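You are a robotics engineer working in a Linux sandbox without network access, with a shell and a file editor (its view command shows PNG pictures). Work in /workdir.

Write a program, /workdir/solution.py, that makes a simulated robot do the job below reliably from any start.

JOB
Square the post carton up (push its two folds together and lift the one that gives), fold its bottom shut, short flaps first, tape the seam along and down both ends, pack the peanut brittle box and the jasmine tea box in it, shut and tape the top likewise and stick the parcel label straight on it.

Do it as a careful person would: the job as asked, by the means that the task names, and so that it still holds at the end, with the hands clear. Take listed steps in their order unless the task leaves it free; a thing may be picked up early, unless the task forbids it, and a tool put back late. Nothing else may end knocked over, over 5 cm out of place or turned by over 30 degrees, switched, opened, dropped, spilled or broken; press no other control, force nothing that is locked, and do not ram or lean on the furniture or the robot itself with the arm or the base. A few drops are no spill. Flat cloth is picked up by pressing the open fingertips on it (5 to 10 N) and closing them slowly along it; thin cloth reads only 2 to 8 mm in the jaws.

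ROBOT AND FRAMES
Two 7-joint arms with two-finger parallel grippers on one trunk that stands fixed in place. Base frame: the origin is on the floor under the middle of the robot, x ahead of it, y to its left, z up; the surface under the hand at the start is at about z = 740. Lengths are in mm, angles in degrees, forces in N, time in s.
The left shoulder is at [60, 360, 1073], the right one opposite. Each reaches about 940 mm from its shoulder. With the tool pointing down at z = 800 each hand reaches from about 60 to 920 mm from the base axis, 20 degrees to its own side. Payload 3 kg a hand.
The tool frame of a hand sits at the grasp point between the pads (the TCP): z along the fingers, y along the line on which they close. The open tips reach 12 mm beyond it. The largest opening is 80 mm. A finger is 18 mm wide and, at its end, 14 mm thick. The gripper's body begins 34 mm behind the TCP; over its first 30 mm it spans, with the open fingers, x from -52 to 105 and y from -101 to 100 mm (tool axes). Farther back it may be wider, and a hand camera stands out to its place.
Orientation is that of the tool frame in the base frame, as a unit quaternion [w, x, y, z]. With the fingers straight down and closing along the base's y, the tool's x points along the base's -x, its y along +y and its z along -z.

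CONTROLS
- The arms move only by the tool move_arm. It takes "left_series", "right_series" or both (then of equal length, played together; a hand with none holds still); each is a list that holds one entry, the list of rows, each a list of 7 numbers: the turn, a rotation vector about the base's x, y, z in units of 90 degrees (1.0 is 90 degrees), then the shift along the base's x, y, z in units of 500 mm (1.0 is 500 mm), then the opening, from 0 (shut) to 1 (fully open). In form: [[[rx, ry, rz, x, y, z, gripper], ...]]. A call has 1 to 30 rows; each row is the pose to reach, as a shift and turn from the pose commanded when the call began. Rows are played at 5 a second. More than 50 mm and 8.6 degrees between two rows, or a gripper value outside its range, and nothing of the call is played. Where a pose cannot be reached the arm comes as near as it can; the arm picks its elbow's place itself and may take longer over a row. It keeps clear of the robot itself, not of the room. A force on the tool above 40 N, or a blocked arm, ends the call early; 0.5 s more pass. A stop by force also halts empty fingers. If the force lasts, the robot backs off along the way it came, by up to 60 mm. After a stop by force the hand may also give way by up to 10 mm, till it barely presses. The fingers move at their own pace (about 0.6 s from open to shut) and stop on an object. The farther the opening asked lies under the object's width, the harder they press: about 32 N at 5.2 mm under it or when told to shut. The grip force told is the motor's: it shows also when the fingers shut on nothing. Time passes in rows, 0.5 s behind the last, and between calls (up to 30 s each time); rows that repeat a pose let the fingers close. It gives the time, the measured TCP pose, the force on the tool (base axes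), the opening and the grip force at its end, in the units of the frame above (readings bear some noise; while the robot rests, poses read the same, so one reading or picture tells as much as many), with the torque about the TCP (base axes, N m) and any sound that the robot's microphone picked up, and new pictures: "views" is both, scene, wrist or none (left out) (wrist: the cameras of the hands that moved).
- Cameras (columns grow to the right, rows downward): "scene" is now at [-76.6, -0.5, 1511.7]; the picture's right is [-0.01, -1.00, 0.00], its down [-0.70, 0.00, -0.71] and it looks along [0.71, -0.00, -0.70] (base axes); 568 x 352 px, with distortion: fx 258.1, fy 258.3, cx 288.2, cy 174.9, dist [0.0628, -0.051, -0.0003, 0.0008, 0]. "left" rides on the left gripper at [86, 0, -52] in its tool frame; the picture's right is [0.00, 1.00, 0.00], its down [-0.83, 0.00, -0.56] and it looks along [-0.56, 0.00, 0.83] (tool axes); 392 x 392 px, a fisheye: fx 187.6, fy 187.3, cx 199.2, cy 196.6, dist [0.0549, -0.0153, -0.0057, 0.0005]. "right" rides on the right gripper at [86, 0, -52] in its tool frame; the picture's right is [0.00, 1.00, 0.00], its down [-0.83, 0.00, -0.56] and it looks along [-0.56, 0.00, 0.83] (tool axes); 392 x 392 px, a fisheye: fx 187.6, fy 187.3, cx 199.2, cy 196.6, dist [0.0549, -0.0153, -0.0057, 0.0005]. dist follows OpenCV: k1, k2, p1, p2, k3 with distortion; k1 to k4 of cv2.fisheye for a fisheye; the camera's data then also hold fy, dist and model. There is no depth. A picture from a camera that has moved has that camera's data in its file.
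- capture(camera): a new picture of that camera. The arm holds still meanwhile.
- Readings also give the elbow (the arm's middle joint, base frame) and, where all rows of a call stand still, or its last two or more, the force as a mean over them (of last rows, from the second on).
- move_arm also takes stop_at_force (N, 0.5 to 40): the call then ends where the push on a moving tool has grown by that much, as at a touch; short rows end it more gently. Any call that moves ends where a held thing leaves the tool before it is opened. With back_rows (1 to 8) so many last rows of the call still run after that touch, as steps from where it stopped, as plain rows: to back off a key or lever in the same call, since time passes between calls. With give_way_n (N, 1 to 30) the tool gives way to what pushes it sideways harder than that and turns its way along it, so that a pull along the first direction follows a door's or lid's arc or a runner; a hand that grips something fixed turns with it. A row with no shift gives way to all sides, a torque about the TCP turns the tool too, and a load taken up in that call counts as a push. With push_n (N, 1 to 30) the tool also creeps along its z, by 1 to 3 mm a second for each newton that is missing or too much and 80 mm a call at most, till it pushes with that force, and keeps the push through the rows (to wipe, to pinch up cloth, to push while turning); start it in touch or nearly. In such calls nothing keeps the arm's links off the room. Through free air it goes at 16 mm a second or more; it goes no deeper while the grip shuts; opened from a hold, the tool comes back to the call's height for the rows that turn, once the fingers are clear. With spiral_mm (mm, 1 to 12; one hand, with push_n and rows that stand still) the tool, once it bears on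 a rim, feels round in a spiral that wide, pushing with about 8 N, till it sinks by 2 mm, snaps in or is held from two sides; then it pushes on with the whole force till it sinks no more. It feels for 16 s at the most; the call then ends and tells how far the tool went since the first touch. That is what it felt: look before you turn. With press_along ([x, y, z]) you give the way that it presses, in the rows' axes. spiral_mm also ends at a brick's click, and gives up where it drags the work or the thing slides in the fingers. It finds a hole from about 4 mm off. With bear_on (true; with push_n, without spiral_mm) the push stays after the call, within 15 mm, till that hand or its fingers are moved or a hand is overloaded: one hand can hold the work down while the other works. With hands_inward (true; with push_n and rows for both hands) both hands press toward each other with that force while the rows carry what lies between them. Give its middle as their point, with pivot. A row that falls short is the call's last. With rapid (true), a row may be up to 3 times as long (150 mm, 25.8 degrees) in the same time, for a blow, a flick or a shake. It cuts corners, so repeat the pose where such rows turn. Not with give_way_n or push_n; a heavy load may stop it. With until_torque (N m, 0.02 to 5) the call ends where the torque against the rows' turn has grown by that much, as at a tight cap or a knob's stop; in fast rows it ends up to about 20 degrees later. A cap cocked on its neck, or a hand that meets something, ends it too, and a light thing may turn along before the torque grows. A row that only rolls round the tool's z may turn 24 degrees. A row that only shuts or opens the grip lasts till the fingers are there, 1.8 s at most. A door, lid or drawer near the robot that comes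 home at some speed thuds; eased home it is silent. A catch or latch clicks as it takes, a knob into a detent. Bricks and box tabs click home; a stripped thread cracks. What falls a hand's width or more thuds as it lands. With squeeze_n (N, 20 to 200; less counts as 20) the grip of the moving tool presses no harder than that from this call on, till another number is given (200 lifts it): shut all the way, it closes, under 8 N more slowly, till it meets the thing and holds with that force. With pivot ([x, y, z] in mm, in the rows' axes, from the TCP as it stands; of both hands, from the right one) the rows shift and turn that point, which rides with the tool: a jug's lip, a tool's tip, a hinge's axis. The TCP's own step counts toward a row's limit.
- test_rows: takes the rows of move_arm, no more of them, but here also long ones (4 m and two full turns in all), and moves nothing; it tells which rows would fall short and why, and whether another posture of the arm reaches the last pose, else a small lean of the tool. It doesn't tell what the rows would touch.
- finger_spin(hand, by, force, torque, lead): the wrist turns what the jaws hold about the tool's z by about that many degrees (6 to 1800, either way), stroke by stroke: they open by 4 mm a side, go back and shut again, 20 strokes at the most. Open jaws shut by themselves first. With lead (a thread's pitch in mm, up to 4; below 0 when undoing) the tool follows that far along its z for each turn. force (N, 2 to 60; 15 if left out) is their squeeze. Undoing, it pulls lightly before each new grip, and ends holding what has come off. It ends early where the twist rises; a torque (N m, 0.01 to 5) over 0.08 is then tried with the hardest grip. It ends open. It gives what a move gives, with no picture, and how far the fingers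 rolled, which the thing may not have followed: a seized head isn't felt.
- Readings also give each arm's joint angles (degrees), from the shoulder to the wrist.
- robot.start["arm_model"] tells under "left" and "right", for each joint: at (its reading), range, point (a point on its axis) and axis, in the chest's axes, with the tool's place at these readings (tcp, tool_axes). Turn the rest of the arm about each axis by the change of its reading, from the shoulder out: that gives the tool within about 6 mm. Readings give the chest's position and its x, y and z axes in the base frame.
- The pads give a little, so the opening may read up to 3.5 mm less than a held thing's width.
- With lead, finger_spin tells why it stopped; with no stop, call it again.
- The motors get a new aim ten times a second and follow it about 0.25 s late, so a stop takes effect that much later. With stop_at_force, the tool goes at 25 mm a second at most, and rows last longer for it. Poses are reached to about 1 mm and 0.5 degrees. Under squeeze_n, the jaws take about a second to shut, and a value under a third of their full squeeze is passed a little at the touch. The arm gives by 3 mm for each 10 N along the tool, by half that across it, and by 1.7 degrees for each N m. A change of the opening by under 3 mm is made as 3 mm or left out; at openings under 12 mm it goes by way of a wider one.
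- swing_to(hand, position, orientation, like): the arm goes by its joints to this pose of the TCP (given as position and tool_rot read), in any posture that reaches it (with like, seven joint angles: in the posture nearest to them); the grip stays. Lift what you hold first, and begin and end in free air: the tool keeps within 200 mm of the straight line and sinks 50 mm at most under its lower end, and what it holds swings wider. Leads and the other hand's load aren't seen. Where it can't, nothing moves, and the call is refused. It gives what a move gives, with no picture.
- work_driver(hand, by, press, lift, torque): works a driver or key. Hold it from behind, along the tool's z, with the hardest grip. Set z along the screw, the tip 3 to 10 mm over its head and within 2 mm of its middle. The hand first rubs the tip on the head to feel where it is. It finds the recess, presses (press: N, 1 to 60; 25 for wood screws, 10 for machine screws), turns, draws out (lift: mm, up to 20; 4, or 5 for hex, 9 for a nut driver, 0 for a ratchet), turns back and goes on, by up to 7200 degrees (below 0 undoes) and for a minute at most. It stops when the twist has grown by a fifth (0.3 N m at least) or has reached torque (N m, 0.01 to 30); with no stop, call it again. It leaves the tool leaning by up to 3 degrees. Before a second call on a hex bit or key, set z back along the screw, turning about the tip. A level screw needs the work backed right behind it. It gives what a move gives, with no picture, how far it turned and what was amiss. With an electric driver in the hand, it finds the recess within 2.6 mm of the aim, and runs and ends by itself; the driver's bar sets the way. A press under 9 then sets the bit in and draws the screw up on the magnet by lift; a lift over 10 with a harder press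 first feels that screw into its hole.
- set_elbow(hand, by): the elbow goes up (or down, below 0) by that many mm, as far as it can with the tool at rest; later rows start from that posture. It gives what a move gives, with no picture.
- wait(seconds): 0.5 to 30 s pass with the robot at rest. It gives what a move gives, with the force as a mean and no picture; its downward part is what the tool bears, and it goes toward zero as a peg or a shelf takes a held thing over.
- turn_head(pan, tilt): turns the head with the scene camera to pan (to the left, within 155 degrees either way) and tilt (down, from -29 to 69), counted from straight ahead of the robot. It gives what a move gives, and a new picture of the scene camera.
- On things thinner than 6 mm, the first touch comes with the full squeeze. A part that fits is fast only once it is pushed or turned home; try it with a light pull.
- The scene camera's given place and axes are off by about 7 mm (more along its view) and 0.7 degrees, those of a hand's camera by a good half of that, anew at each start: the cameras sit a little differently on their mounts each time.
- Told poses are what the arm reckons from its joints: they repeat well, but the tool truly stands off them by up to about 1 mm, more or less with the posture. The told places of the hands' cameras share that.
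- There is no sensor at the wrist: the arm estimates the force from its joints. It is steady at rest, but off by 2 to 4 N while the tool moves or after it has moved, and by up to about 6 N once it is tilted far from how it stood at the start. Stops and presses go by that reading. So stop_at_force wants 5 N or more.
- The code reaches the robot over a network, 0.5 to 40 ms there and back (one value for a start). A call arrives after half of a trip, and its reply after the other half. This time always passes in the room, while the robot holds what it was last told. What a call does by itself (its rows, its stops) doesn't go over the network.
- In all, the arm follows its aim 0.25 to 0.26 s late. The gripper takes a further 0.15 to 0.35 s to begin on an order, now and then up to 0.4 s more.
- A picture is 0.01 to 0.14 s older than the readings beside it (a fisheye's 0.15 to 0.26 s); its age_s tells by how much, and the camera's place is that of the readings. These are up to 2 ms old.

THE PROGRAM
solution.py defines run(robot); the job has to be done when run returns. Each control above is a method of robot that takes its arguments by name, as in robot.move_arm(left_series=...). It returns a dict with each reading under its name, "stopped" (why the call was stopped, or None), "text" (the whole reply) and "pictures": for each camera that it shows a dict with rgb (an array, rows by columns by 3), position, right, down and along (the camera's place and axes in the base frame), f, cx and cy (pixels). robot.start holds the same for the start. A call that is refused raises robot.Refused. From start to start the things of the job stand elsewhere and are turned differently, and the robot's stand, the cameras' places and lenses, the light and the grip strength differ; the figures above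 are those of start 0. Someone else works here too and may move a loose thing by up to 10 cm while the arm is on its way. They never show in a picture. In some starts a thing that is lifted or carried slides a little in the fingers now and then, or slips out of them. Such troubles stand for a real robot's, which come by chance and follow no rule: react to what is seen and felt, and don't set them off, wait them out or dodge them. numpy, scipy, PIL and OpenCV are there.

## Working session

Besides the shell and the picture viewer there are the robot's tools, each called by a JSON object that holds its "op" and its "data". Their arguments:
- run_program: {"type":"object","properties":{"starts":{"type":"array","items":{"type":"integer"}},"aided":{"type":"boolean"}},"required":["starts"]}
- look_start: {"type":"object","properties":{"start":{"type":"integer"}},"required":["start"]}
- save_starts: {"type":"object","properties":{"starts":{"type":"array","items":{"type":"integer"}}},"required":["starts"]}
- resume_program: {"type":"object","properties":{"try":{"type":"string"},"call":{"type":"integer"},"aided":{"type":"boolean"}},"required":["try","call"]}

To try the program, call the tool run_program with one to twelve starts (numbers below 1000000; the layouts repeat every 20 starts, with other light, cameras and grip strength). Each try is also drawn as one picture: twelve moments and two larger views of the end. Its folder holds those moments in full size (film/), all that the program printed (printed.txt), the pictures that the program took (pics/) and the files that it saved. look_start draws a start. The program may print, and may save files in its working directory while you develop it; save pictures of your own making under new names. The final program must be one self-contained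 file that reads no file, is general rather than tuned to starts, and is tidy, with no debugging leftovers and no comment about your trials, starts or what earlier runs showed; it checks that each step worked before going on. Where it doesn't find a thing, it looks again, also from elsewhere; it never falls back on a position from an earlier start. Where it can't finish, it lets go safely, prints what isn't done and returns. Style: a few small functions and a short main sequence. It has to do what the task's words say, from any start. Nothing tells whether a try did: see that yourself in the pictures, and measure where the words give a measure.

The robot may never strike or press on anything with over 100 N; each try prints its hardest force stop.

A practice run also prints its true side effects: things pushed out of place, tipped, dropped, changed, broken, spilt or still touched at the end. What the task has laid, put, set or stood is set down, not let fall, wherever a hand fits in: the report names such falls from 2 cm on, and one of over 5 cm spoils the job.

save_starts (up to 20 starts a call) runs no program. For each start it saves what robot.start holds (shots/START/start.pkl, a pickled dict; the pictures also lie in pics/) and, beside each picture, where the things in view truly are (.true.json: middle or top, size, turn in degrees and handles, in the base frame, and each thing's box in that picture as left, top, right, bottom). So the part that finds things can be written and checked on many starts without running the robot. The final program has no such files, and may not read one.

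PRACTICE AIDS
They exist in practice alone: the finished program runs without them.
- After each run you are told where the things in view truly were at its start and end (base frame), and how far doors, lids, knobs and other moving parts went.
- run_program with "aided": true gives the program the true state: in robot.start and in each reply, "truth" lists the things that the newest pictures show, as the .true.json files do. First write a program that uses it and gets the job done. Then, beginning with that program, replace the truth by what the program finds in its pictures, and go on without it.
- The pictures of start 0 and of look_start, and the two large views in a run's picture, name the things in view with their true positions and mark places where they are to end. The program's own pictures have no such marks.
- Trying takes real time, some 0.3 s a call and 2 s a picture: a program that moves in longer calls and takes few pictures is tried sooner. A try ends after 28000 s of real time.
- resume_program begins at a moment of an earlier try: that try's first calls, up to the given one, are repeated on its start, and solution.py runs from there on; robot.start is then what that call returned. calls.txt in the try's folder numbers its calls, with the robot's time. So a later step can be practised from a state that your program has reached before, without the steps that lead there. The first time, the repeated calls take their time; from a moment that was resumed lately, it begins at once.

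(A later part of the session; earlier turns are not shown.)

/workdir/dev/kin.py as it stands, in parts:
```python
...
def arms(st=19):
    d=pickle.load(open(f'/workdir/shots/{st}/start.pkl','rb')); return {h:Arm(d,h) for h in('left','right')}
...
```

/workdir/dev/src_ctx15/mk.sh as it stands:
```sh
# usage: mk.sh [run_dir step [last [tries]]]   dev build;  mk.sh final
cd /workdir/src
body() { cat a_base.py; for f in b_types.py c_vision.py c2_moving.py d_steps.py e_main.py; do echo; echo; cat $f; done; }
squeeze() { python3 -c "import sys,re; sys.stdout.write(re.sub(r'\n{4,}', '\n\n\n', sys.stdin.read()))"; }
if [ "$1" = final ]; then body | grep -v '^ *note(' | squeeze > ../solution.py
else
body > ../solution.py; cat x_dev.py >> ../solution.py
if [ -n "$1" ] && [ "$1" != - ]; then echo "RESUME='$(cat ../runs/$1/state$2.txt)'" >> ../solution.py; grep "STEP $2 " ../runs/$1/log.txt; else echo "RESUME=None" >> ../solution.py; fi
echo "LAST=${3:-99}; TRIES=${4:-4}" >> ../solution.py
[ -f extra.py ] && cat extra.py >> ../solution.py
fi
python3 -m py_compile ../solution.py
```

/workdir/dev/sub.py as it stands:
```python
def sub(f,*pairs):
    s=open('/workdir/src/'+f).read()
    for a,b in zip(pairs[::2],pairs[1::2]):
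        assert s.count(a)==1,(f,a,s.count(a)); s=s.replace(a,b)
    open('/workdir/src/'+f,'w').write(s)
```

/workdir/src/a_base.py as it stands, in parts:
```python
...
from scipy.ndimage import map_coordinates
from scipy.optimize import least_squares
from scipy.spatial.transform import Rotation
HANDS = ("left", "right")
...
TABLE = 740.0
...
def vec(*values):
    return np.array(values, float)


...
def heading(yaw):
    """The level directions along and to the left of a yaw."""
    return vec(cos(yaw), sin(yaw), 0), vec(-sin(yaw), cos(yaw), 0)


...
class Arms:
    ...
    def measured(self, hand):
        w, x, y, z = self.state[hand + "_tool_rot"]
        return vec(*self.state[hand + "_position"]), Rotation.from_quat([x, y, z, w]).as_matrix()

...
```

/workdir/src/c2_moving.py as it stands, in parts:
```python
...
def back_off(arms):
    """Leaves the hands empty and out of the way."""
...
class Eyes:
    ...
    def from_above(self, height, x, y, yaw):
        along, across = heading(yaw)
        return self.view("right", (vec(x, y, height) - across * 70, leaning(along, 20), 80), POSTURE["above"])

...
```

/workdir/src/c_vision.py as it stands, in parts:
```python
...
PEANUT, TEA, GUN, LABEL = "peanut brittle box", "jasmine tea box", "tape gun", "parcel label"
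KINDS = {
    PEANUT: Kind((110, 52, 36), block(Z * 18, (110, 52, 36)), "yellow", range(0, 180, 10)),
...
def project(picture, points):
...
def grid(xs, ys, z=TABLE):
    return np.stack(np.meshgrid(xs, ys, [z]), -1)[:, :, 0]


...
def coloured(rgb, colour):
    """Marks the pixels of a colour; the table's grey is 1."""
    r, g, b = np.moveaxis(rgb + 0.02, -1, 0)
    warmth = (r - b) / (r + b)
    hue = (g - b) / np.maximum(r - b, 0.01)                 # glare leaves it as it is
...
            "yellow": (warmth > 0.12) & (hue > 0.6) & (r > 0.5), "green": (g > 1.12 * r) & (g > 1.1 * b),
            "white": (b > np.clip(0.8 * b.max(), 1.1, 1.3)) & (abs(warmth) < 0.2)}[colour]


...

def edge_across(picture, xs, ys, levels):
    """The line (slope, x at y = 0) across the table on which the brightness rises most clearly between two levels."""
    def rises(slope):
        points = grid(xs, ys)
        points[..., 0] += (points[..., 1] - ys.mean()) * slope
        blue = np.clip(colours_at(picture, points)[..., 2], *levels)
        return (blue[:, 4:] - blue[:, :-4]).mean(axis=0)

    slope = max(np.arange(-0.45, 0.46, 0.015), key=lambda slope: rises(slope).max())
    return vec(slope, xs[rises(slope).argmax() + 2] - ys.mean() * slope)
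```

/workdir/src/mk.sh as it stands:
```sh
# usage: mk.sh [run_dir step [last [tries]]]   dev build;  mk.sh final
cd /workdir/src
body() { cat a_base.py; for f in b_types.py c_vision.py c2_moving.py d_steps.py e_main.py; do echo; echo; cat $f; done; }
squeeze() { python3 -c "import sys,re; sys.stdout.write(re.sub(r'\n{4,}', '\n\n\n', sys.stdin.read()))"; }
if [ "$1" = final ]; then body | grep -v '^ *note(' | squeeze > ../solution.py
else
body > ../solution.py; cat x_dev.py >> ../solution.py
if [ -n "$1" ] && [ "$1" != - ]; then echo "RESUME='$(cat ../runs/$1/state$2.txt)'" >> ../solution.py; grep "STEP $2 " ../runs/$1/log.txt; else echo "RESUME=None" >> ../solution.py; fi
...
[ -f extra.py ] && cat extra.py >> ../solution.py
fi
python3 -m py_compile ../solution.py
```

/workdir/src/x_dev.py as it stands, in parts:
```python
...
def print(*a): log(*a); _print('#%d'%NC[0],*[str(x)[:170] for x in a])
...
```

View /tmp/m.png

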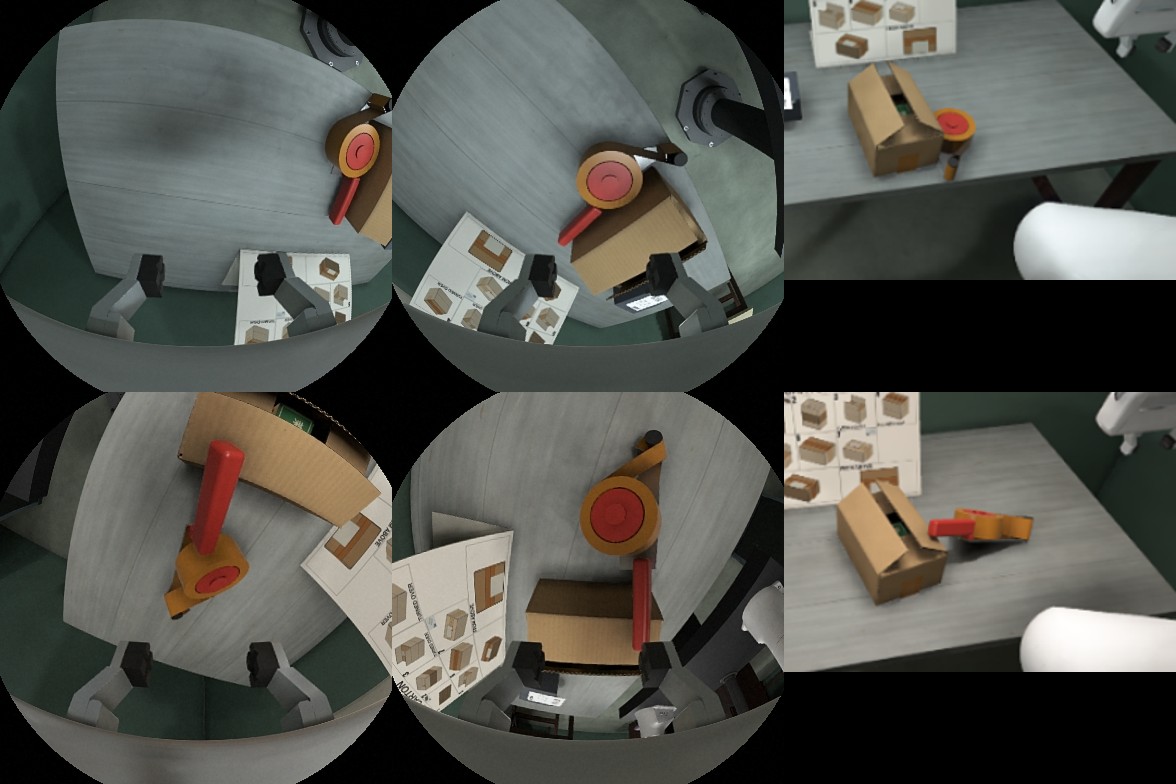

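```bash
cd /workdir/dev; python3 - <<'E'
from sub import sub
sub('a_base.py','from scipy.optimize import least_squares','from scipy.optimize import differential_evolution, least_squares')
sub('c_vision.py','''def edge_across(''','''def fallen_gun(pictures):
    """The position and rotation in which the gun's handle, hub and roll of tape lie deepest in their colours."""
    def depths(picture, colour):
        mask = cv2.medianBlur(np.uint8(coloured(picture["rgb"], colour)), 3)
        inside, outside = (cv2.distanceTransform(m, cv2.DIST_L2, 5) for m in (mask, 1 - mask))
        return np.arctan((np.minimum(inside, 5) - outside) / 5)

    def cost(poses):
        rotations = Rotation.from_euler("xyz", poses[3:].T, degrees=True).as_matrix()
        total = 0
        for points, weight, images in parts:
            points = poses[:3].T[:, None] + (points - HUB) @ rotations.mT
            total -= weight * sum(cv2.remap(image, *project(picture, points), cv2.INTER_LINEAR, borderValue=-1)
                                  for picture, image in zip(pictures, images)).mean(axis=1)
        return total

    ring = np.array([heading(angle)[0] for angle in range(0, 360, 30)])
    red, tape = ([depths(picture, colour) for picture in pictures] for colour in ("red", "tape"))
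    parts = (grid(range(-145, -30, 8), [-17], 29)[0], 2, red), (HUB + ring * 28 + Z * 25, 1, red), (HUB + ring * 44, 1, tape)
    bounds = (350, 950), (-850, 0), (TABLE + 20, TABLE + 230), (-270, 270), (-90, 90), (-270, 270)
    best = differential_evolution(cost, bounds, "rand1bin", 500, 40, 0.002, (0.3, 0.8), 0.9, polish=False,
                                  vectorized=True, updating="deferred")
    rotation = Rotation.from_euler("xyz", best.x[3:], degrees=True).as_matrix()
    return best.x[:3] - rotation @ HUB, rotation, -best.fun / len(pictures)


def edge_across(''',
'''KINDS = {''','''HUB = vec(34, 10, 32)               # the middle of the roll in the gun's frame: x to its head, z up as it lies
KINDS = {''',
'''            "white": (b >''','''            "tape": (warmth > 0.5) & (r > 0.15), "white": (b >''')
E
cat > views.sh <<'E'
# views.sh RUN STEP: pictures of a fallen gun
cat > /workdir/src/extra.py <<EOF
def job(arms,eyes):
    def exp():
        arms.pose={h:(*arms.measured(h),80) for h in HANDS}; back_off(arms)
        P=[eyes.from_above(1120,x,y,0) for x,y in ((600,-120),(700,-330),(450,-330),(450,-560),(650,-560))]
        pickle.dump((P,TRUTH.get('red tape gun')),open('views.pkl','wb'))
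    for k in range($2): yield 'a',None
    yield 'exp',exp
EOF
cd /workdir/src; sh mk.sh $1 $2 99 1; rm extra.py
E
python3 -c "import numpy,scipy; print(numpy.__version__,scipy.__version__)"; sh views.sh 133_start239 13
```

```text
2.3.5 1.16.1
#377 STEP 13 shut and tape the top
```

{"op": "resume_program", "data": {"try": "133_start239", "call": 505, "aided": true}}

```text
start 239: the program ran to its end; ended at 1038 s after 18 calls; force stops 1, the hardest at 40 N; side effects: none; picture: runs/134_start239/film.png
truly, at the start (base frame, mm): post carton middle [642.0, -225.0, 742.0], turned -90.0 degrees; peanut brittle box middle [614.0, 32.0, 758.0], turned -96.0 degrees; post carton inside top [597.0, -225.0, 818.0], turned -90.0 degrees; jasmine tea box middle [525.0, 179.0, 760.0], turned 162.0 degrees; parcel label middle [717.0, 30.0, 815.0], turned -90.0 degrees; post carton back bottom flap middle [553.0, -375.0, 751.0], turned to 0.0 degrees (shut 90.0, open 0.0); post carton back wall middle [642.0, -375.0, 751.0], turned to 178.0 degrees (shut 90.0, open 0.0); label feeder middle [743.0, 30.0, 777.0], turned -90.0 degrees; post carton back top flap middle [731.0, -375.0, 751.0], turned to 0.0 degrees (shut 90.0, open 0.0); post carton front bottom flap middle [553.0, -225.0, 742.0], turned to 0.0 degrees (shut 90.0, open 0.0); post carton left bottom flap middle [557.0, -190.0, 748.0], turned to 0.0 degrees (shut 90.0, open 0.0); red tape gun middle [651.0, -636.0, 769.0], turned 10.0 degrees; post carton left wall middle [642.0, -190.0, 748.0], turned to 2.0 degrees (shut 90.0, open 0.0); post carton front top flap middle [731.0, -225.0, 742.0], turned to 0.0 degrees (shut 90.0, open 0.0); post carton left top flap middle [727.0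, -190.0, 748.0], turned to 0.0 degrees (shut 90.0, open 0.0)
truly, at the end (base frame, mm): post carton middle [601.0, -315.0, 792.0], turned -174.0 degrees; peanut brittle box middle [593.0, -242.0, 761.0], turned -83.0 degrees; post carton inside top [593.0, -239.0, 748.0], turned -174.0 degrees; jasmine tea box middle [593.0, -242.0, 799.0], turned 96.0 degrees; parcel label middle [717.0, 30.0, 815.0], turned -90.0 degrees; red tape gun middle [566.0, -416.0, 769.0], turned -155.0 degrees; post carton front top flap middle [598.0, -285.0, 866.0], turned to 52.6 degrees (shut 90.0, open 0.0)
truly, parts that move: post carton back bottom flap turns from 90 (shut) to 0 (open) degrees: 0 at the start, -2.1 to 90.3 on the way, 90 at the end; post carton back wall turns from 90 (shut) to 0 (open) degrees: 178 at the start, 47.5 to 178 on the way, 90.1 at the end; post carton back top flap turns from 90 (shut) to 0 (open) degrees: 0 at the start, -60.9 to 90.3 on the way, 52.5 at the end; post carton front bottom flap turns from 90 (shut) to 0 (open) degrees: 0 at the start, -1.5 to 90.3 on the way, 90 at the end; post carton left bottom flap turns from 90 (shut) to 0 (open) degrees: 0 at the start, 0 to 122.1 on the way, 89.7 at the end; post carton left wall turns from 90 (shut) to 0 (open) degrees: 2 at the start, 2 to 132.5 on the way, 89.9 at the end; post carton front top flap turns from 90 (shut) to 0 (open) degrees: 0 at the start, -61.2 to 90.3 on the way, 52.6 at the end; post carton left top flap turns from 90 (shut) to 0 (open) degrees: 0 at the start, -0.2 to 122.3 on the way, 87.2 at the end
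#395 DONE 1037.9
```

```bash
cd /workdir/dev; sh views.sh 133_start249 13
```

```text
#367 STEP 13 shut and tape the top
```

{"op": "resume_program", "data": {"try": "133_start249", "call": 446, "aided": true}}

```text
start 249: the program ran to its end; ended at 909 s after 18 calls; force stops 0; side effects: none; picture: runs/135_start249/film.png
truly, at the start (base frame, mm): post carton middle [569.0, -109.0, 742.0], turned -100.0 degrees; peanut brittle box middle [418.0, 150.0, 758.0], turned 177.0 degrees; post carton inside top [525.0, -101.0, 818.0], turned -100.0 degrees; jasmine tea box middle [502.0, 292.0, 760.0], turned -157.0 degrees; parcel label middle [584.0, 135.0, 815.0], turned -94.0 degrees; post carton back wall middle [542.0, -256.0, 751.0], turned to 178.0 degrees (shut 90.0, open 0.0); post carton back bottom flap middle [455.0, -241.0, 751.0], turned to 0.0 degrees (shut 90.0, open 0.0); post carton back top flap middle [630.0, -272.0, 751.0], turned to 0.0 degrees (shut 90.0, open 0.0); post carton left wall middle [575.0, -74.0, 748.0], turned to 2.0 degrees (shut 90.0, open 0.0); post carton front bottom flap middle [482.0, -93.0, 742.0], turned to 0.0 degrees (shut 90.0, open 0.0); post carton front top flap middle [656.0, -125.0, 742.0], turned to 0.0 degrees (shut 90.0, open 0.0); red tape gun middle [499.0, -435.0, 769.0], turned -6.0 degrees; post carton left bottom flap middle [492.0, -59.0, 748.0], turned to 0.0 degrees (shut 90.0, open 0.0); label feeder middle [609.0, 134.0, 777.0], turned -94.0 degrees; post carton left top flap middle [659.0, -90.0, 748.0], turned to 0.0 degrees (shut 90.0, open 0.0); leaflet middle [824.0, -150.0, 873.0], turned -92.0 degrees
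truly, at the end (base frame, mm): post carton middle [550.0, -292.0, 792.0], turned -168.0 degrees; peanut brittle box middle [534.0, -218.0, 761.0], turned 102.0 degrees; post carton inside top [534.0, -217.0, 748.0], turned -168.0 degrees; jasmine tea box middle [535.0, -219.0, 799.0], turned -78.0 degrees; parcel label middle [584.0, 135.0, 815.0], turned -94.0 degrees; red tape gun middle [537.0, -416.0, 807.0], turned -63.0 degrees
truly, parts that move: post carton back wall turns from 90 (shut) to 0 (open) degrees: 178 at the start, 46.6 to 178 on the way, 90.1 at the end; post carton back bottom flap turns from 90 (shut) to 0 (open) degrees: 0 at the start, -2.1 to 90.3 on the way, 90 at the end; post carton back top flap turns from 90 (shut) to 0 (open) degrees: 0 at the start, -61.9 to 90.3 on the way, 53.3 at the end; post carton left wall turns from 90 (shut) to 0 (open) degrees: 2 at the start, 2 to 133.4 on the way, 89.9 at the end; post carton front bottom flap turns from 90 (shut) to 0 (open) degrees: 0 at the start, -1.5 to 90.3 on the way, 90 at the end; post carton front top flap turns from 90 (shut) to 0 (open) degrees: 0 at the start, -61.9 to 90.3 on the way, 56.8 at the end; post carton left bottom flap turns from 90 (shut) to 0 (open) degrees: 0 at the start, 0 to 121.6 on the way, 89.7 at the end; post carton left top flap turns from 90 (shut) to 0 (open) degrees: 0 at the start, -0.2 to 122.2 on the way, 87.5 at the end
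#385 DONE 908.9
```

```bash
cd /workdir/src; wc -l *.py; cat mk.sh; cat a_base.py b_types.py
```

```text
  268 a_base.py
   35 b_types.py
  315 c2_moving.py
  266 c_vision.py
  655 d_steps.py
   49 e_main.py
   60 x_dev.py
   61 x_truth.py
   36 z_dev.py
   20 z_whole.py
 1765 total
# usage: mk.sh [run_dir step [last [tries]]]   dev build;  mk.sh final
cd /workdir/src
body() { cat a_base.py; for f in b_types.py c_vision.py c2_moving.py d_steps.py e_main.py; do echo; echo; cat $f; done; }
squeeze() { python3 -c "import sys,re; sys.stdout.write(re.sub(r'\n{4,}', '\n\n\n', sys.stdin.read()))"; }
if [ "$1" = final ]; then body | grep -v '^ *note(' | squeeze > ../solution.py
else
body > ../solution.py; cat x_dev.py >> ../solution.py
if [ -n "$1" ] && [ "$1" != - ]; then echo "RESUME='$(cat ../runs/$1/state$2.txt)'" >> ../solution.py; grep "STEP $2 " ../runs/$1/log.txt; else echo "RESUME=None" >> ../solution.py; fi
echo "LAST=${3:-99}; TRIES=${4:-7}" >> ../solution.py
[ -f extra.py ] && cat extra.py >> ../solution.py
fi
python3 -m py_compile ../solution.py
"""Squares up a post carton, shuts and tapes its bottom, packs it, shuts and tapes its top, and labels it.

Lengths are in mm and angles in degrees. A pose is (position, rotation matrix, opening in mm) of a hand.
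"""
import re
from collections import namedtuple
from functools import partial
from itertools import product

import cv2
import numpy as np
from numpy.linalg import norm
from scipy.ndimage import map_coordinates
from scipy.optimize import differential_evolution, least_squares
from scipy.spatial.transform import Rotation

HANDS = ("left", "right")
X, Y, Z = np.eye(3)
TABLE = 740.0
BOARD = 3.5                         # thickness of the card
LENGTH, WIDTH, DEPTH = 220.0, 150.0, 101.0
FLAP = 75.0
END, SIDE = 111.5, 76.75            # from the carton's middle to the hinges of its short and long flaps
SHORT_DROP = 4.0                    # the short flaps hinge that much nearer to the middle of the walls
FLAPS = ("left", "right", "near", "far")
BOTTOM_UP = TABLE + FLAP + DEPTH + 1    # heights of the upper hinges
UPRIGHT = TABLE + BOARD / 2 + DEPTH
TIP = 12.0                          # the fingertips reach that far beyond the TCP


class Failed(Exception):
    """A step did not work."""


# ---------------------------------------------------------------- geometry

def vec(*values):
    return np.array(values, float)


def unit(v):
    return np.asarray(v, float) / norm(v)


def sin(angle):
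    return np.sin(np.radians(angle))


def cos(angle):
    return np.cos(np.radians(angle))


def turn(axis, angle):
    return Rotation.from_rotvec(unit(axis) * np.radians(angle)).as_matrix()


def heading(yaw):
    """The level directions along and to the left of a yaw."""
    return vec(cos(yaw), sin(yaw), 0), vec(-sin(yaw), cos(yaw), 0)


def bearing(v):
    return np.degrees(np.arctan2(v[1], v[0]))


def tool(z, y):
    """The tool's rotation with the fingers along z, closing along y."""
    z = unit(z)
    y = unit(y - z * np.dot(y, z))
    return np.column_stack([np.cross(y, z), y, z])


def put(spot, rotation, point, opening=None):
    """The pose that puts a spot of the hand (tool frame) at a point."""
    return point - rotation @ vec(*spot), rotation, opening


def shifted(pose, shift):
    return (pose[0] + shift, *pose[1:])


def opened(pose, opening):
    return pose[0], pose[1], opening


# ---------------------------------------------------------------- the arms

DOWN = tool(-Z, Y)
CLEAR = 1090.0                      # at this height a hand is clear of everything on the table
LENS = 86, 0, -52
SHOULDER = {"left": vec(60, 360, 1073), "right": vec(60, -360, 1073)}
PARKED = {"left": (vec(380, 330, 1120), DOWN, None), "right": (vec(380, -560, 1120), DOWN, None)}
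POSTURE = {                         # joint angles that keep each task away from the joints' ends
    "left parked": [0, -43, 0, 150, 0, 73, 0], "right parked": [-30, -32, 0, 142, 0, 69, -30],
    "pinch": [80, 45, -10, 105, -115, 70, 68], "fold": [19, 42, 16, 96, 108, 61, -144],
    "hold seam": [89, 44, -39, 85, -21, 37, 78], "hold side": [43, 44, 0, 81, 59, 35, -91],
    "above": [-15, 0, 15, 118, 22, 66, 78], "pinch side": [75, 25, -10, 121, -106, 74, -30],
    "left clamp": [16, 25, 16, 119, 113, 66, -150], "right clamp": [-8, 22, -21, 124, 70, 111, -151],
    "left spread": [52, 33, -11, 89, 42, 43, -73], "right spread": [35, 4, -38, 127, 40, 57, -117],
    "stick label": [48, 36, 3, 100, -61, 32, 11], "pinch label": [45, 25, -5, 115, -100, 45, 45],
    "pack": [65, 15, -35, 112, 45, 50, 100], "rim": [50, 33, -5, 75, -10, 60, 55],
}


def as_row(pose, origin):
    """A pose in the units of move_arm."""
    turned = Rotation.from_matrix(pose[1] @ origin[1].T).as_rotvec()
    return np.r_[turned / (np.pi / 2), (pose[0] - origin[0]) / 500, pose[2] / 80].tolist()


class Arms:
    """Plays waypoints on the robot and keeps track of what was commanded."""

    def __init__(self, robot):
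        self.robot, self.state = robot, robot.start
        self.pose = {hand: (*self.measured(hand), min(80.0, self.width(hand))) for hand in HANDS}
        self.taken = {}             # for a hand that holds something, the pose and posture in which it took it
        self.unplayed = {}          # the rest of a move that was stopped

    def measured(self, hand):
        w, x, y, z = self.state[hand + "_tool_rot"]
        return vec(*self.state[hand + "_position"]), Rotation.from_quat([x, y, z, w]).as_matrix()

    def width(self, hand):
        return self.state[hand + "_grip_width"]

    def rows(self, waypoints, step, swivel):
        """Even rows through the waypoints; the hands pass theirs together."""
        now = {hand: self.pose[hand] for hand in waypoints}
        rows = {hand: [] for hand in waypoints}
        for k in range(max(map(len, waypoints.values()))):
            legs = {}
            for hand, poses in waypoints.items():
                p, r, opening = poses[min(k, len(poses) - 1)]
                legs[hand] = p - now[hand][0], Rotation.from_matrix(r @ now[hand][1].T).as_rotvec(), opening
            count = max(max(norm(d) / step, np.degrees(norm(v)) / swivel) for d, v, _ in legs.values())
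            for hand, (d, v, opening) in legs.items():
                p, r, before = now[hand]
                opening = before if opening is None else opening
                for t in np.linspace(0, 1, max(1, int(np.ceil(count))) + 1)[1:]:
                    now[hand] = p + d * t, Rotation.from_rotvec(v * t).as_matrix() @ r, opening
                    rows[hand].append(now[hand])
        return rows

    def move(self, step=40.0, swivel=7.5, hold=0, left=None, right=None, **options):
        """Moves through a pose or a list of poses for each hand. Returns why it ended early, or None."""
        waypoints = {hand: poses if isinstance(poses, list) else [poses]
                     for hand, poses in zip(HANDS, (left, right)) if poses is not None}
        rows = {hand: r + r[-1:] * hold for hand, r in self.rows(waypoints, step, swivel).items()}
        for first in range(0, len(next(iter(rows.values()))), 30):
            series = {}
            for hand in rows:
                part = rows[hand][first:first + 30]
                series[hand + "_series"] = [[as_row(pose, self.pose[hand]) for pose in part]]
                self.pose[hand] = part[-1]
            self.state = self.robot.move_arm(views="none", **series, **options)
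            reason = self.state["stopped"] or self.shortfall()
            if reason or "push_n" in options:
                for hand in HANDS if reason else rows:
                    self.pose[hand] = (*self.measured(hand), self.pose[hand][2])
            if reason:
                row = re.search(r"in row (\d+)", reason)
                self.unplayed = {hand: rows[hand][first + (int(row[1]) - 1 if row else 0):] for hand in rows}
                return reason
        return None

    def shortfall(self):
        misses = re.findall(r"short by ([\d.]+) mm and ([\d.]+) degrees", self.state["text"])
        return "a pose is out of reach" if any(float(mm) > 6 or float(angle) > 4 for mm, angle in misses) else None

    def go(self, **arguments):
        """A move that has to reach its end."""
        reason = self.move(**arguments)
        if reason:
            raise Failed(reason)

    def go_through(self, bearing_down=0, **arguments):
        """A move that goes on after a jolt. A jolt also ends the left hand's bearing down, so that is renewed."""
        for _ in range(3):
            reason = self.move(**arguments)
            if not reason:
                return
            if "limit" not in reason:
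                break
            arguments.update(self.unplayed)
            if bearing_down:
                self.bear_down("left", bearing_down)
        raise Failed(reason)

    def rise(self, hand, height, **arguments):
        """Straight up to that height, unless the hand is higher."""
        if self.pose[hand][0][2] < height - 1:
            self.go(**{hand: shifted(self.pose[hand], Z * (height - self.pose[hand][0][2]))}, **arguments)

    def touch(self, hand, pose, force=6):
        """Creeps toward the pose until the hand touches. Returns how far short of the pose that was."""
        reason = self.move(step=3, stop_at_force=force, **{hand: pose})
        if not reason or "force" not in reason:
            raise Failed(reason or "the %s hand touched nothing" % hand)
        return norm(self.pose[hand][0] - pose[0])

    def bear_down(self, hand, force):
        self.go(hold=8, push_n=force, press_along=[0, 0, -1], bear_on=True, **{hand: self.pose[hand]})

    def grip(self, hand, opening, squeeze=200):
        self.taken.pop(hand, None)
        self.move(hold=3, squeeze_n=squeeze, **{hand: opened(self.pose[hand], opening)})

    def holds(self, hand, force=2):
        return self.width(hand) > 1.5 and self.state[hand + "_gripper_force"] > force

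    def take(self, hand, name, thinnest, thickest, openings=(0,)):
        """Grips a thing; one that could be crushed, by steps and no further than it takes to hold it."""
        grasp = self.pose[hand]
        for opening in openings:
            self.grip(hand, opening, 20 if opening else 200)
            if self.holds(hand, 5.5):
                break
        if not (self.holds(hand) and thinnest < self.width(hand) < thickest):
            self.grip(hand, grasp[2])
            raise Failed("the %s is not between the fingers" % name)
        self.taken[hand] = grasp, list(self.state[hand + "_joint angles"])

    def swing(self, hand, pose, like):
        """Goes to the pose by the joints, in the posture nearest to the angles given. Where there is no way, the hand
        goes by its parking place, and where the swing to that is too wide, it first goes part of it."""
        if pose[2] is not None and pose[2] != self.pose[hand][2]:
            self.grip(hand, pose[2])
        for _ in range(8):
            if self.swung(hand, pose, like):
                return
            if not self.swung(hand, PARKED[hand], POSTURE[hand + " parked"]):
                self.edge_home(hand)
        raise Failed("the %s hand finds no way" % hand)

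    def edge_home(self, hand):
        """Turns each joint part of the way to its parked angle, and keeps the hand high."""
        now = vec(*self.state[hand + "_joint angles"])
        for share in 1 / 2, 1 / 4, 1 / 8:
            angles = now + (POSTURE[hand + " parked"] - now) * share
            position, rotation = self.reached(hand, angles)
            position[2] = max(position[2], self.pose[hand][0][2], CLEAR)
            if self.swung(hand, (position, rotation), angles.tolist()):
                return

    def reached(self, hand, angles):
        """The hand's position and rotation at these joint angles."""
        model = self.robot.start["arm_model"][hand]
        position, rotation = vec(*model["tcp"]), np.transpose(model["tool_axes"])
        for point, axis, change in reversed([*zip(model["point"], model["axis"], angles - model["at"])]):
            position, rotation = point + turn(axis, change) @ (position - point), turn(axis, change) @ rotation
        return position + self.state["chest position"], rotation

    def swung(self, hand, pose, like):
        x, y, z, w = map(float, Rotation.from_matrix(pose[1]).as_quat())
        try:
            self.state = self.robot.swing_to(hand=hand, position=pose[0].tolist(), orientation=[w, x, y, z], like=like)
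        except self.robot.Refused:
            return False
        self.pose[hand] = (*self.measured(hand), self.pose[hand][2])
        if self.state["stopped"]:
            raise Failed(self.state["stopped"])
        return True

    def picture(self, camera):
        return self.robot.capture(camera=camera)["pictures"][camera]


class Carton(namedtuple("Carton", "middle yaw hinge skew flaps", defaults=(90.0, (0.0, 0.0, 0.0, 0.0)))):
    """The standing carton: its middle on the floor plan, the yaw of its seam, the height of its long flaps' hinges,
    the angle between its walls, and how far the left, right, near and far flap are folded in."""

    @property
    def along(self):
        return heading(self.yaw)[0]

    @property
    def across(self):
        return heading(self.yaw)[1]

    def at(self, x, y, z):
        return self.middle + self.along * x + self.across * y + Z * (self.hinge + z)

    def folded(self, **angles):
        return self._replace(flaps=tuple(angles.get(name, angle) for name, angle in zip(FLAPS, self.flaps)))


class Thing(namedtuple("Thing", "middle yaw size")):
    """An upright block on the table."""

    def outline(self):
        steps = np.linspace(-0.5, 0.5, 9)
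        ring = [(a, b, 0) for t in steps for s in (-0.5, 0.5) for a, b in ((t, s), (s, t))]
        return self.middle + (np.array(ring) * self.size) @ turn(Z, self.yaw).T + Z * TABLE

    def gap(self, points):
        """How near the points come to it; below zero they are in it. Heights are sure, so they count fourfold."""
        local = (points - self.middle) @ turn(Z, self.yaw)
        outside = np.abs(local[:, :2]) - vec(*self.size[:2]) / 2
        aside = norm(np.maximum(outside, 0), axis=1) + np.minimum(outside.max(axis=1), 0)
        return np.maximum(aside, 4 * (local[:, 2] - TABLE - self.size[2])).min()
```

```bash
cd /workdir/src; cat c_vision.py
```

```text
# ---------------------------------------------------------------- shapes
# A shape is an array of blocks; a block is a corner and the three edges that leave it.

CORNERS = np.array([(1, *corner) for corner in product((0, 1), repeat=3)], float)
EDGES = np.array([(1, *np.roll((t, *ends), k)) for k in range(3) for ends in product((0, 1), repeat=2)
                  for t in np.linspace(0.03, 0.97, 16)])


def block(middle, size, yaw=0):
    edges = (turn(Z, yaw) * size).T
    return np.array([[middle - edges.sum(axis=0) / 2, *edges]])


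def placed(shape, x, y, yaw):
    shape = shape @ turn(Z, yaw).T
    shape[:, 0] += x, y, TABLE
    return shape


def tube(skew, upper=(0, 0, 0, 0), lower=(0, 0, 0, 0)):
    """The carton about its middle, with its walls along z. Its flaps are folded in by these angles."""
    slant = heading(skew)[0]
    walls = ((X, Y, slant * WIDTH / 2), (X, -Y, -slant * WIDTH / 2),
             (slant, np.cross(Z, slant), -X * LENGTH / 2), (slant, np.cross(slant, Z), X * LENGTH / 2))
    blocks = []
    for k, (way, outward, middle) in enumerate(walls):
        span, height = (LENGTH, DEPTH) if k < 2 else (WIDTH, DEPTH - 2 * SHORT_DROP)
        blocks.append([middle - way * span / 2 - Z * height / 2, way * span, outward * BOARD, Z * height])
        for up, angle in (Z, upper[k]), (-Z, lower[k]):
            face, width = outward * cos(angle) + up * sin(angle), span - 2 * BOARD
            corner = middle + (outward - face) * BOARD / 2 + up * height / 2 - way * width / 2
            blocks.append([corner, way * width, face * BOARD, (up * cos(angle) - outward * sin(angle)) * FLAP])
    return np.array(blocks)


def lying_shape(x, y, yaw, skew):
    """The carton on a long wall; with little skew it is flat."""
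    shape = tube(skew) @ np.array([-Y, Z, -X])
    shape[:, 0, 2] += WIDTH / 2 * sin(skew) + BOARD
    return placed(shape, x, y, yaw)


def standing_shape(hinge, x, y, yaw, skew, *flaps):
    shape = tube(skew, flaps, [0 if hinge > TABLE + DEPTH + 20 else 90] * 4)
    shape[:, 0, 2] += hinge - TABLE - DEPTH / 2
    return placed(shape, x, y, yaw)


def on_end_shape(x, y, yaw, *flaps):
    """The carton on a short wall, its open end toward the robot."""
    shape = tube(90, flaps, [90] * 4) @ np.array([Z, Y, -X])
    shape[:, 0, 2] += LENGTH / 2 + BOARD
    return placed(shape, x, y, yaw)


Kind = namedtuple("Kind", "size blocks colour yaws")
PEANUT, TEA, GUN, LABEL = "peanut brittle box", "jasmine tea box", "tape gun", "parcel label"
HUB = vec(34, 10, 32)               # the middle of the roll in the gun's frame: x to its head, z up as it lies
KINDS = {
    PEANUT: Kind((110, 52, 36), block(Z * 18, (110, 52, 36)), "yellow", range(0, 180, 10)),
    TEA: Kind((80, 50, 40), block(Z * 20, (80, 50, 40)), "green", range(0, 180, 10)),
    GUN: Kind((306, 124, 58), np.vstack([block(vec(-89, -17, 29), (128, 22, 30))] + [
        block(vec(34, 10, 56.5), (73.5, 19.7, 1), yaw) for yaw in range(0, 180, 30)]), "red", range(-180, 180, 10)),
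    LABEL: Kind((114, 76, 75), block(Z * 75, (114, 76, 0.2)), "white", range(-60, 61, 10)),
}


# ---------------------------------------------------------------- finding shapes in pictures

def project(picture, points):
    x, y, z = np.moveaxis((points - picture["position"]) @ picture["axes"].T, -1, 0)
    k = picture["dist"]
    if picture["model"] == "fisheye":
        radius = np.hypot(x, y) + 1e-9
        angle = np.arctan2(radius, z)
        scale = np.polyval([*k[::-1], 1], np.minimum(angle, 1.4) ** 2) * angle / radius
    else:
        scale = np.polyval([k[4], k[1], k[0], 1], np.minimum((x ** 2 + y ** 2) / z ** 2, 2)) / z
    return np.float32(x * scale * picture["f"] + picture["cx"]), np.float32(y * scale * picture["fy"] + picture["cy"])


def colours_at(picture, points):
    return cv2.remap(np.float32(picture["rgb"]), *project(picture, points), cv2.INTER_LINEAR)


def grid(xs, ys, z=TABLE):
    return np.stack(np.meshgrid(xs, ys, [z]), -1)[:, :, 0]


def remounted(picture, error):
    """The picture with its camera shifted along and turned about its own axes."""
    axes = Rotation.from_rotvec(-np.radians(error[3:])).as_matrix() @ picture["axes"]
    return dict(picture, position=picture["position"] + error[:3] @ picture["axes"], axes=axes)


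def table_grey(picture):
    """The commonest hue on the table is that of its grey top; warm hues, like the card's, count less."""
    rgb = cv2.blur(colours_at(picture, grid(np.arange(520, 760, 4), np.arange(-750, 350, 4))), (3, 3)).reshape(-1, 3)
    rgb = rgb[rgb.min(axis=1) > 40]
    hues = np.log(rgb[:, ::2] / rgb[:, 1:2])
    grey = max(hues[::50], key=lambda hue: np.sum(norm(hues - hue, axis=1) < 0.05) * np.exp(2 * (hue[1] - hue[0])))
    return np.median(rgb[norm(hues - grey, axis=1) < 0.05], axis=0)


def coloured(rgb, colour):
    """Marks the pixels of a colour; the table's grey is 1."""
    r, g, b = np.moveaxis(rgb + 0.02, -1, 0)
    warmth = (r - b) / (r + b)
    hue = (g - b) / np.maximum(r - b, 0.01)                 # glare leaves it as it is
    return {"card": (warmth > 0.14) & (g > 0.55 * r) & (r > 0.08), "red": (warmth > 0.15) & (hue < 0.28) & (r > 0.15),
            "yellow": (warmth > 0.12) & (hue > 0.6) & (r > 0.5), "green": (g > 1.12 * r) & (g > 1.1 * b),
            "tape": (warmth > 0.5) & (r > 0.15), "white": (b > np.clip(0.8 * b.max(), 1.1, 1.3)) & (abs(warmth) < 0.2)}[colour]


def square(reach, pitch):
    return np.ones([int(reach / pitch) * 2 + 1] * 2)


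class Plan:
    """The part of a picture round a shape, laid out on a level plane, with the pixels of one colour marked."""

    def __init__(self, picture, shape, colour, margin, pitch):
        corners = (CORNERS @ shape).reshape(-1, 3)
        self.picture, self.pitch, self.origin = picture, pitch, Z * corners[:, 2].mean()
        seen = self.pixels(corners) * pitch
        low, high = seen.min(axis=0) - margin, seen.max(axis=0) + margin
        self.origin[:2] = low
        xs, ys = (np.arange(start, stop, pitch) for start, stop in zip(low, high))
        self.rgb = colours_at(picture, grid(xs, ys, self.origin[2]))
        self.mask = self.marked(colour)
        if colour != "card":                    # fills the print in
            self.mask = cv2.morphologyEx(self.mask, cv2.MORPH_CLOSE, square(7, pitch))
        if colour == "yellow" and corners[:, 2].min() < TABLE + 1:      # in glare or shade it looks like card
            self.mask |= cv2.dilate(self.mask, square(18, pitch)) & self.marked("card")

    def marked(self, colour):
        return cv2.medianBlur(np.uint8(coloured(self.rgb, colour)), 3)

    def pixels(self, points):
        eye = self.picture["position"]
        rays = points - eye
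        on_plane = eye + rays * (self.origin[2] - eye[2]) / np.minimum(rays[..., 2:], -20)
        return (on_plane - self.origin)[..., :2] / self.pitch

    def cover(self, shape):
        image = np.zeros_like(self.mask)
        for corners in self.pixels(CORNERS @ shape):
            cv2.fillConvexPoly(image, cv2.convexHull(np.int32(corners * 16)), 1, shift=4)
        return image

    def mismatch(self, shape):
        """The area in which a shape and the marked pixels differ."""
        return np.sum(self.cover(shape) != self.mask) * self.pitch ** 2

    def depth(self, mask):
        """How far each pixel lies inside a mask, in mm."""
        inside, outside = (np.minimum(cv2.distanceTransform(m, cv2.DIST_L2, 5), 500) for m in (mask, 1 - mask))
        return cv2.GaussianBlur(inside - outside, (0, 0), 1) * self.pitch

    def sample(self, image, points):
        return map_coordinates(image, self.pixels(points).T[::-1], output=float, order=1, mode="nearest")

    def outline(self, shape):
        """Which points of a shape's edges make its outline, less those that the left hand may hide."""
        points = (EDGES @ shape).reshape(-1, 3)
        long_enough = np.repeat(norm(shape[:, 1:], axis=2) > 10, len(EDGES) // 3)
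        in_sight = norm(points - self.picture["left hand"], axis=1) > 100
        cover = cv2.morphologyEx(self.cover(shape), cv2.MORPH_CLOSE, square(5, self.pitch))
        return long_enough & in_sight & (self.sample(self.depth(cover), points) < 1.6 * self.pitch)


def search(plan, shape, guess, yaws):
    """The values (x, y, yaw, ...) at which a shape matches the marked pixels best."""
    best = -1, guess
    for yaw in yaws:
        cover = plan.cover(shape(*guess[:2], yaw, *guess[3:]))
        x, y, w, h = cv2.boundingRect(cv2.dilate(cover, np.ones((9, 9))))
        scores = cv2.matchTemplate(np.float32(plan.mask), np.float32(cover[y:y + h, x:x + w]), cv2.TM_CCOEFF_NORMED)
        _, score, _, (u, v) = cv2.minMaxLoc(scores)
        if score > best[0]:
            best = score, vec(guess[0] + (u - x) * plan.pitch, guess[1] + (v - y) * plan.pitch, yaw, *guess[3:])
    return best[1]


def fit(plans, shape_in, guess, spread):
    """Fits a shape's outline to the marked pixels. Returns its values and the share of the outline that agrees."""
    depths = [plan.depth(plan.mask) for plan in plans]
    guess, spread = np.r_[guess, 0], np.r_[spread, 0.5]         # the last value is the margin that blur adds
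    values = guess

    def misses(values):
        return np.concatenate([plan.sample(depth, (EDGES @ shape_in(plan, values[:-1])).reshape(-1, 3)[outline])
                               for plan, depth, outline in zip(plans, depths, outlines)]) - values[-1]

    for reach in vec(8, 4, 2, 1.5) * plans[0].pitch:
        outlines = [plan.outline(shape_in(plan, values[:-1])) for plan in plans]
        values = least_squares(lambda v: np.r_[np.tanh(misses(v) / reach) * reach, 3 * (v - guess) / spread],
                               values, x_scale=spread, ftol=1e-4, max_nfev=25).x
    return values[:-1], np.mean(abs(misses(values)) < 2 * reach)


def locate(picture, shape, colour, guess, spread, reach, yaws):
    """Looks for a shape within reach of a guess. Returns its values and the share of its outline that agrees."""
    pitch = np.clip(norm(picture["position"] - (*guess[:2], TABLE)) / picture["f"] * 0.65, 1, 3)
    for margin in reach, 50:
        guess = search(Plan(picture, shape(*guess), colour, margin, 3.5), shape, guess, yaws)
        plan = Plan(picture, shape(*guess), colour, 70, pitch)
        for k in np.flatnonzero(spread[3:] >= 10) + 3:       # folds that may stand at any angle
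            angles = guess[k] + np.arange(-90, 91, 10)
            guess = min((np.r_[guess[:k], angle, guess[k + 1:]] for angle in angles if -70 < angle < 100),
                        key=lambda values: plan.mismatch(shape(*values)) + 15 * abs(values[k] - guess[k]))
    return fit([plan], lambda _, values: shape(*values), guess, spread)


def calibrate(pictures, flat, spread):
    """Fits a camera's mount to its pictures of the flat carton. Returns the mount, the carton and the agreement."""
    def as_seen(plan, values):
        told, true = plan.picture, remounted(plan.picture, values[4:])
        shape = lying_shape(*values[:4])
        shape[:, 0] -= true["position"]
        shape = shape @ true["axes"].T @ told["axes"]
        shape[:, 0] += told["position"]
        return shape

    pitch = 1.25 if pictures[0]["model"] == "fisheye" else 3
    plans = [Plan(picture, lying_shape(*flat), "card", 60, pitch) for picture in pictures]
    values, share = fit(plans, as_seen, np.r_[flat, np.zeros(6)], spread)
    return values[4:], values[:4], share


def fallen_gun(pictures):
    """The position and rotation in which the gun's handle, hub and roll of tape lie deepest in their colours."""
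    def depths(picture, colour):
        mask = cv2.medianBlur(np.uint8(coloured(picture["rgb"], colour)), 3)
        inside, outside = (cv2.distanceTransform(m, cv2.DIST_L2, 5) for m in (mask, 1 - mask))
        return np.arctan((np.minimum(inside, 5) - outside) / 5)

    def cost(poses):
        rotations = Rotation.from_euler("xyz", poses[3:].T, degrees=True).as_matrix()
        total = 0
        for points, weight, images in parts:
            points = poses[:3].T[:, None] + (points - HUB) @ rotations.mT
            total -= weight * sum(cv2.remap(image, *project(picture, points), cv2.INTER_LINEAR, borderValue=-1)
                                  for picture, image in zip(pictures, images)).mean(axis=1)
        return total

    ring = np.array([heading(angle)[0] for angle in range(0, 360, 30)])
    red, tape = ([depths(picture, colour) for picture in pictures] for colour in ("red", "tape"))
    parts = (grid(range(-145, -30, 8), [-17], 29)[0], 2, red), (HUB + ring * 28 + Z * 25, 1, red), (HUB + ring * 44, 1, tape)
    bounds = (350, 950), (-850, 0), (TABLE + 20, TABLE + 230), (-270, 270), (-90, 90), (-270, 270)
    best = differential_evolution(cost, bounds, "rand1bin", 500, 40, 0.002, (0.3, 0.8), 0.9, polish=False,
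                                  vectorized=True, updating="deferred")
    rotation = Rotation.from_euler("xyz", best.x[3:], degrees=True).as_matrix()
    return best.x[:3] - rotation @ HUB, rotation, -best.fun / len(pictures)


def edge_across(picture, xs, ys, levels):
    """The line (slope, x at y = 0) across the table on which the brightness rises most clearly between two levels."""
    def rises(slope):
        points = grid(xs, ys)
        points[..., 0] += (points[..., 1] - ys.mean()) * slope
        blue = np.clip(colours_at(picture, points)[..., 2], *levels)
        return (blue[:, 4:] - blue[:, :-4]).mean(axis=0)

    slope = max(np.arange(-0.45, 0.46, 0.015), key=lambda slope: rises(slope).max())
    return vec(slope, xs[rises(slope).argmax() + 2] - ys.mean() * slope)
```

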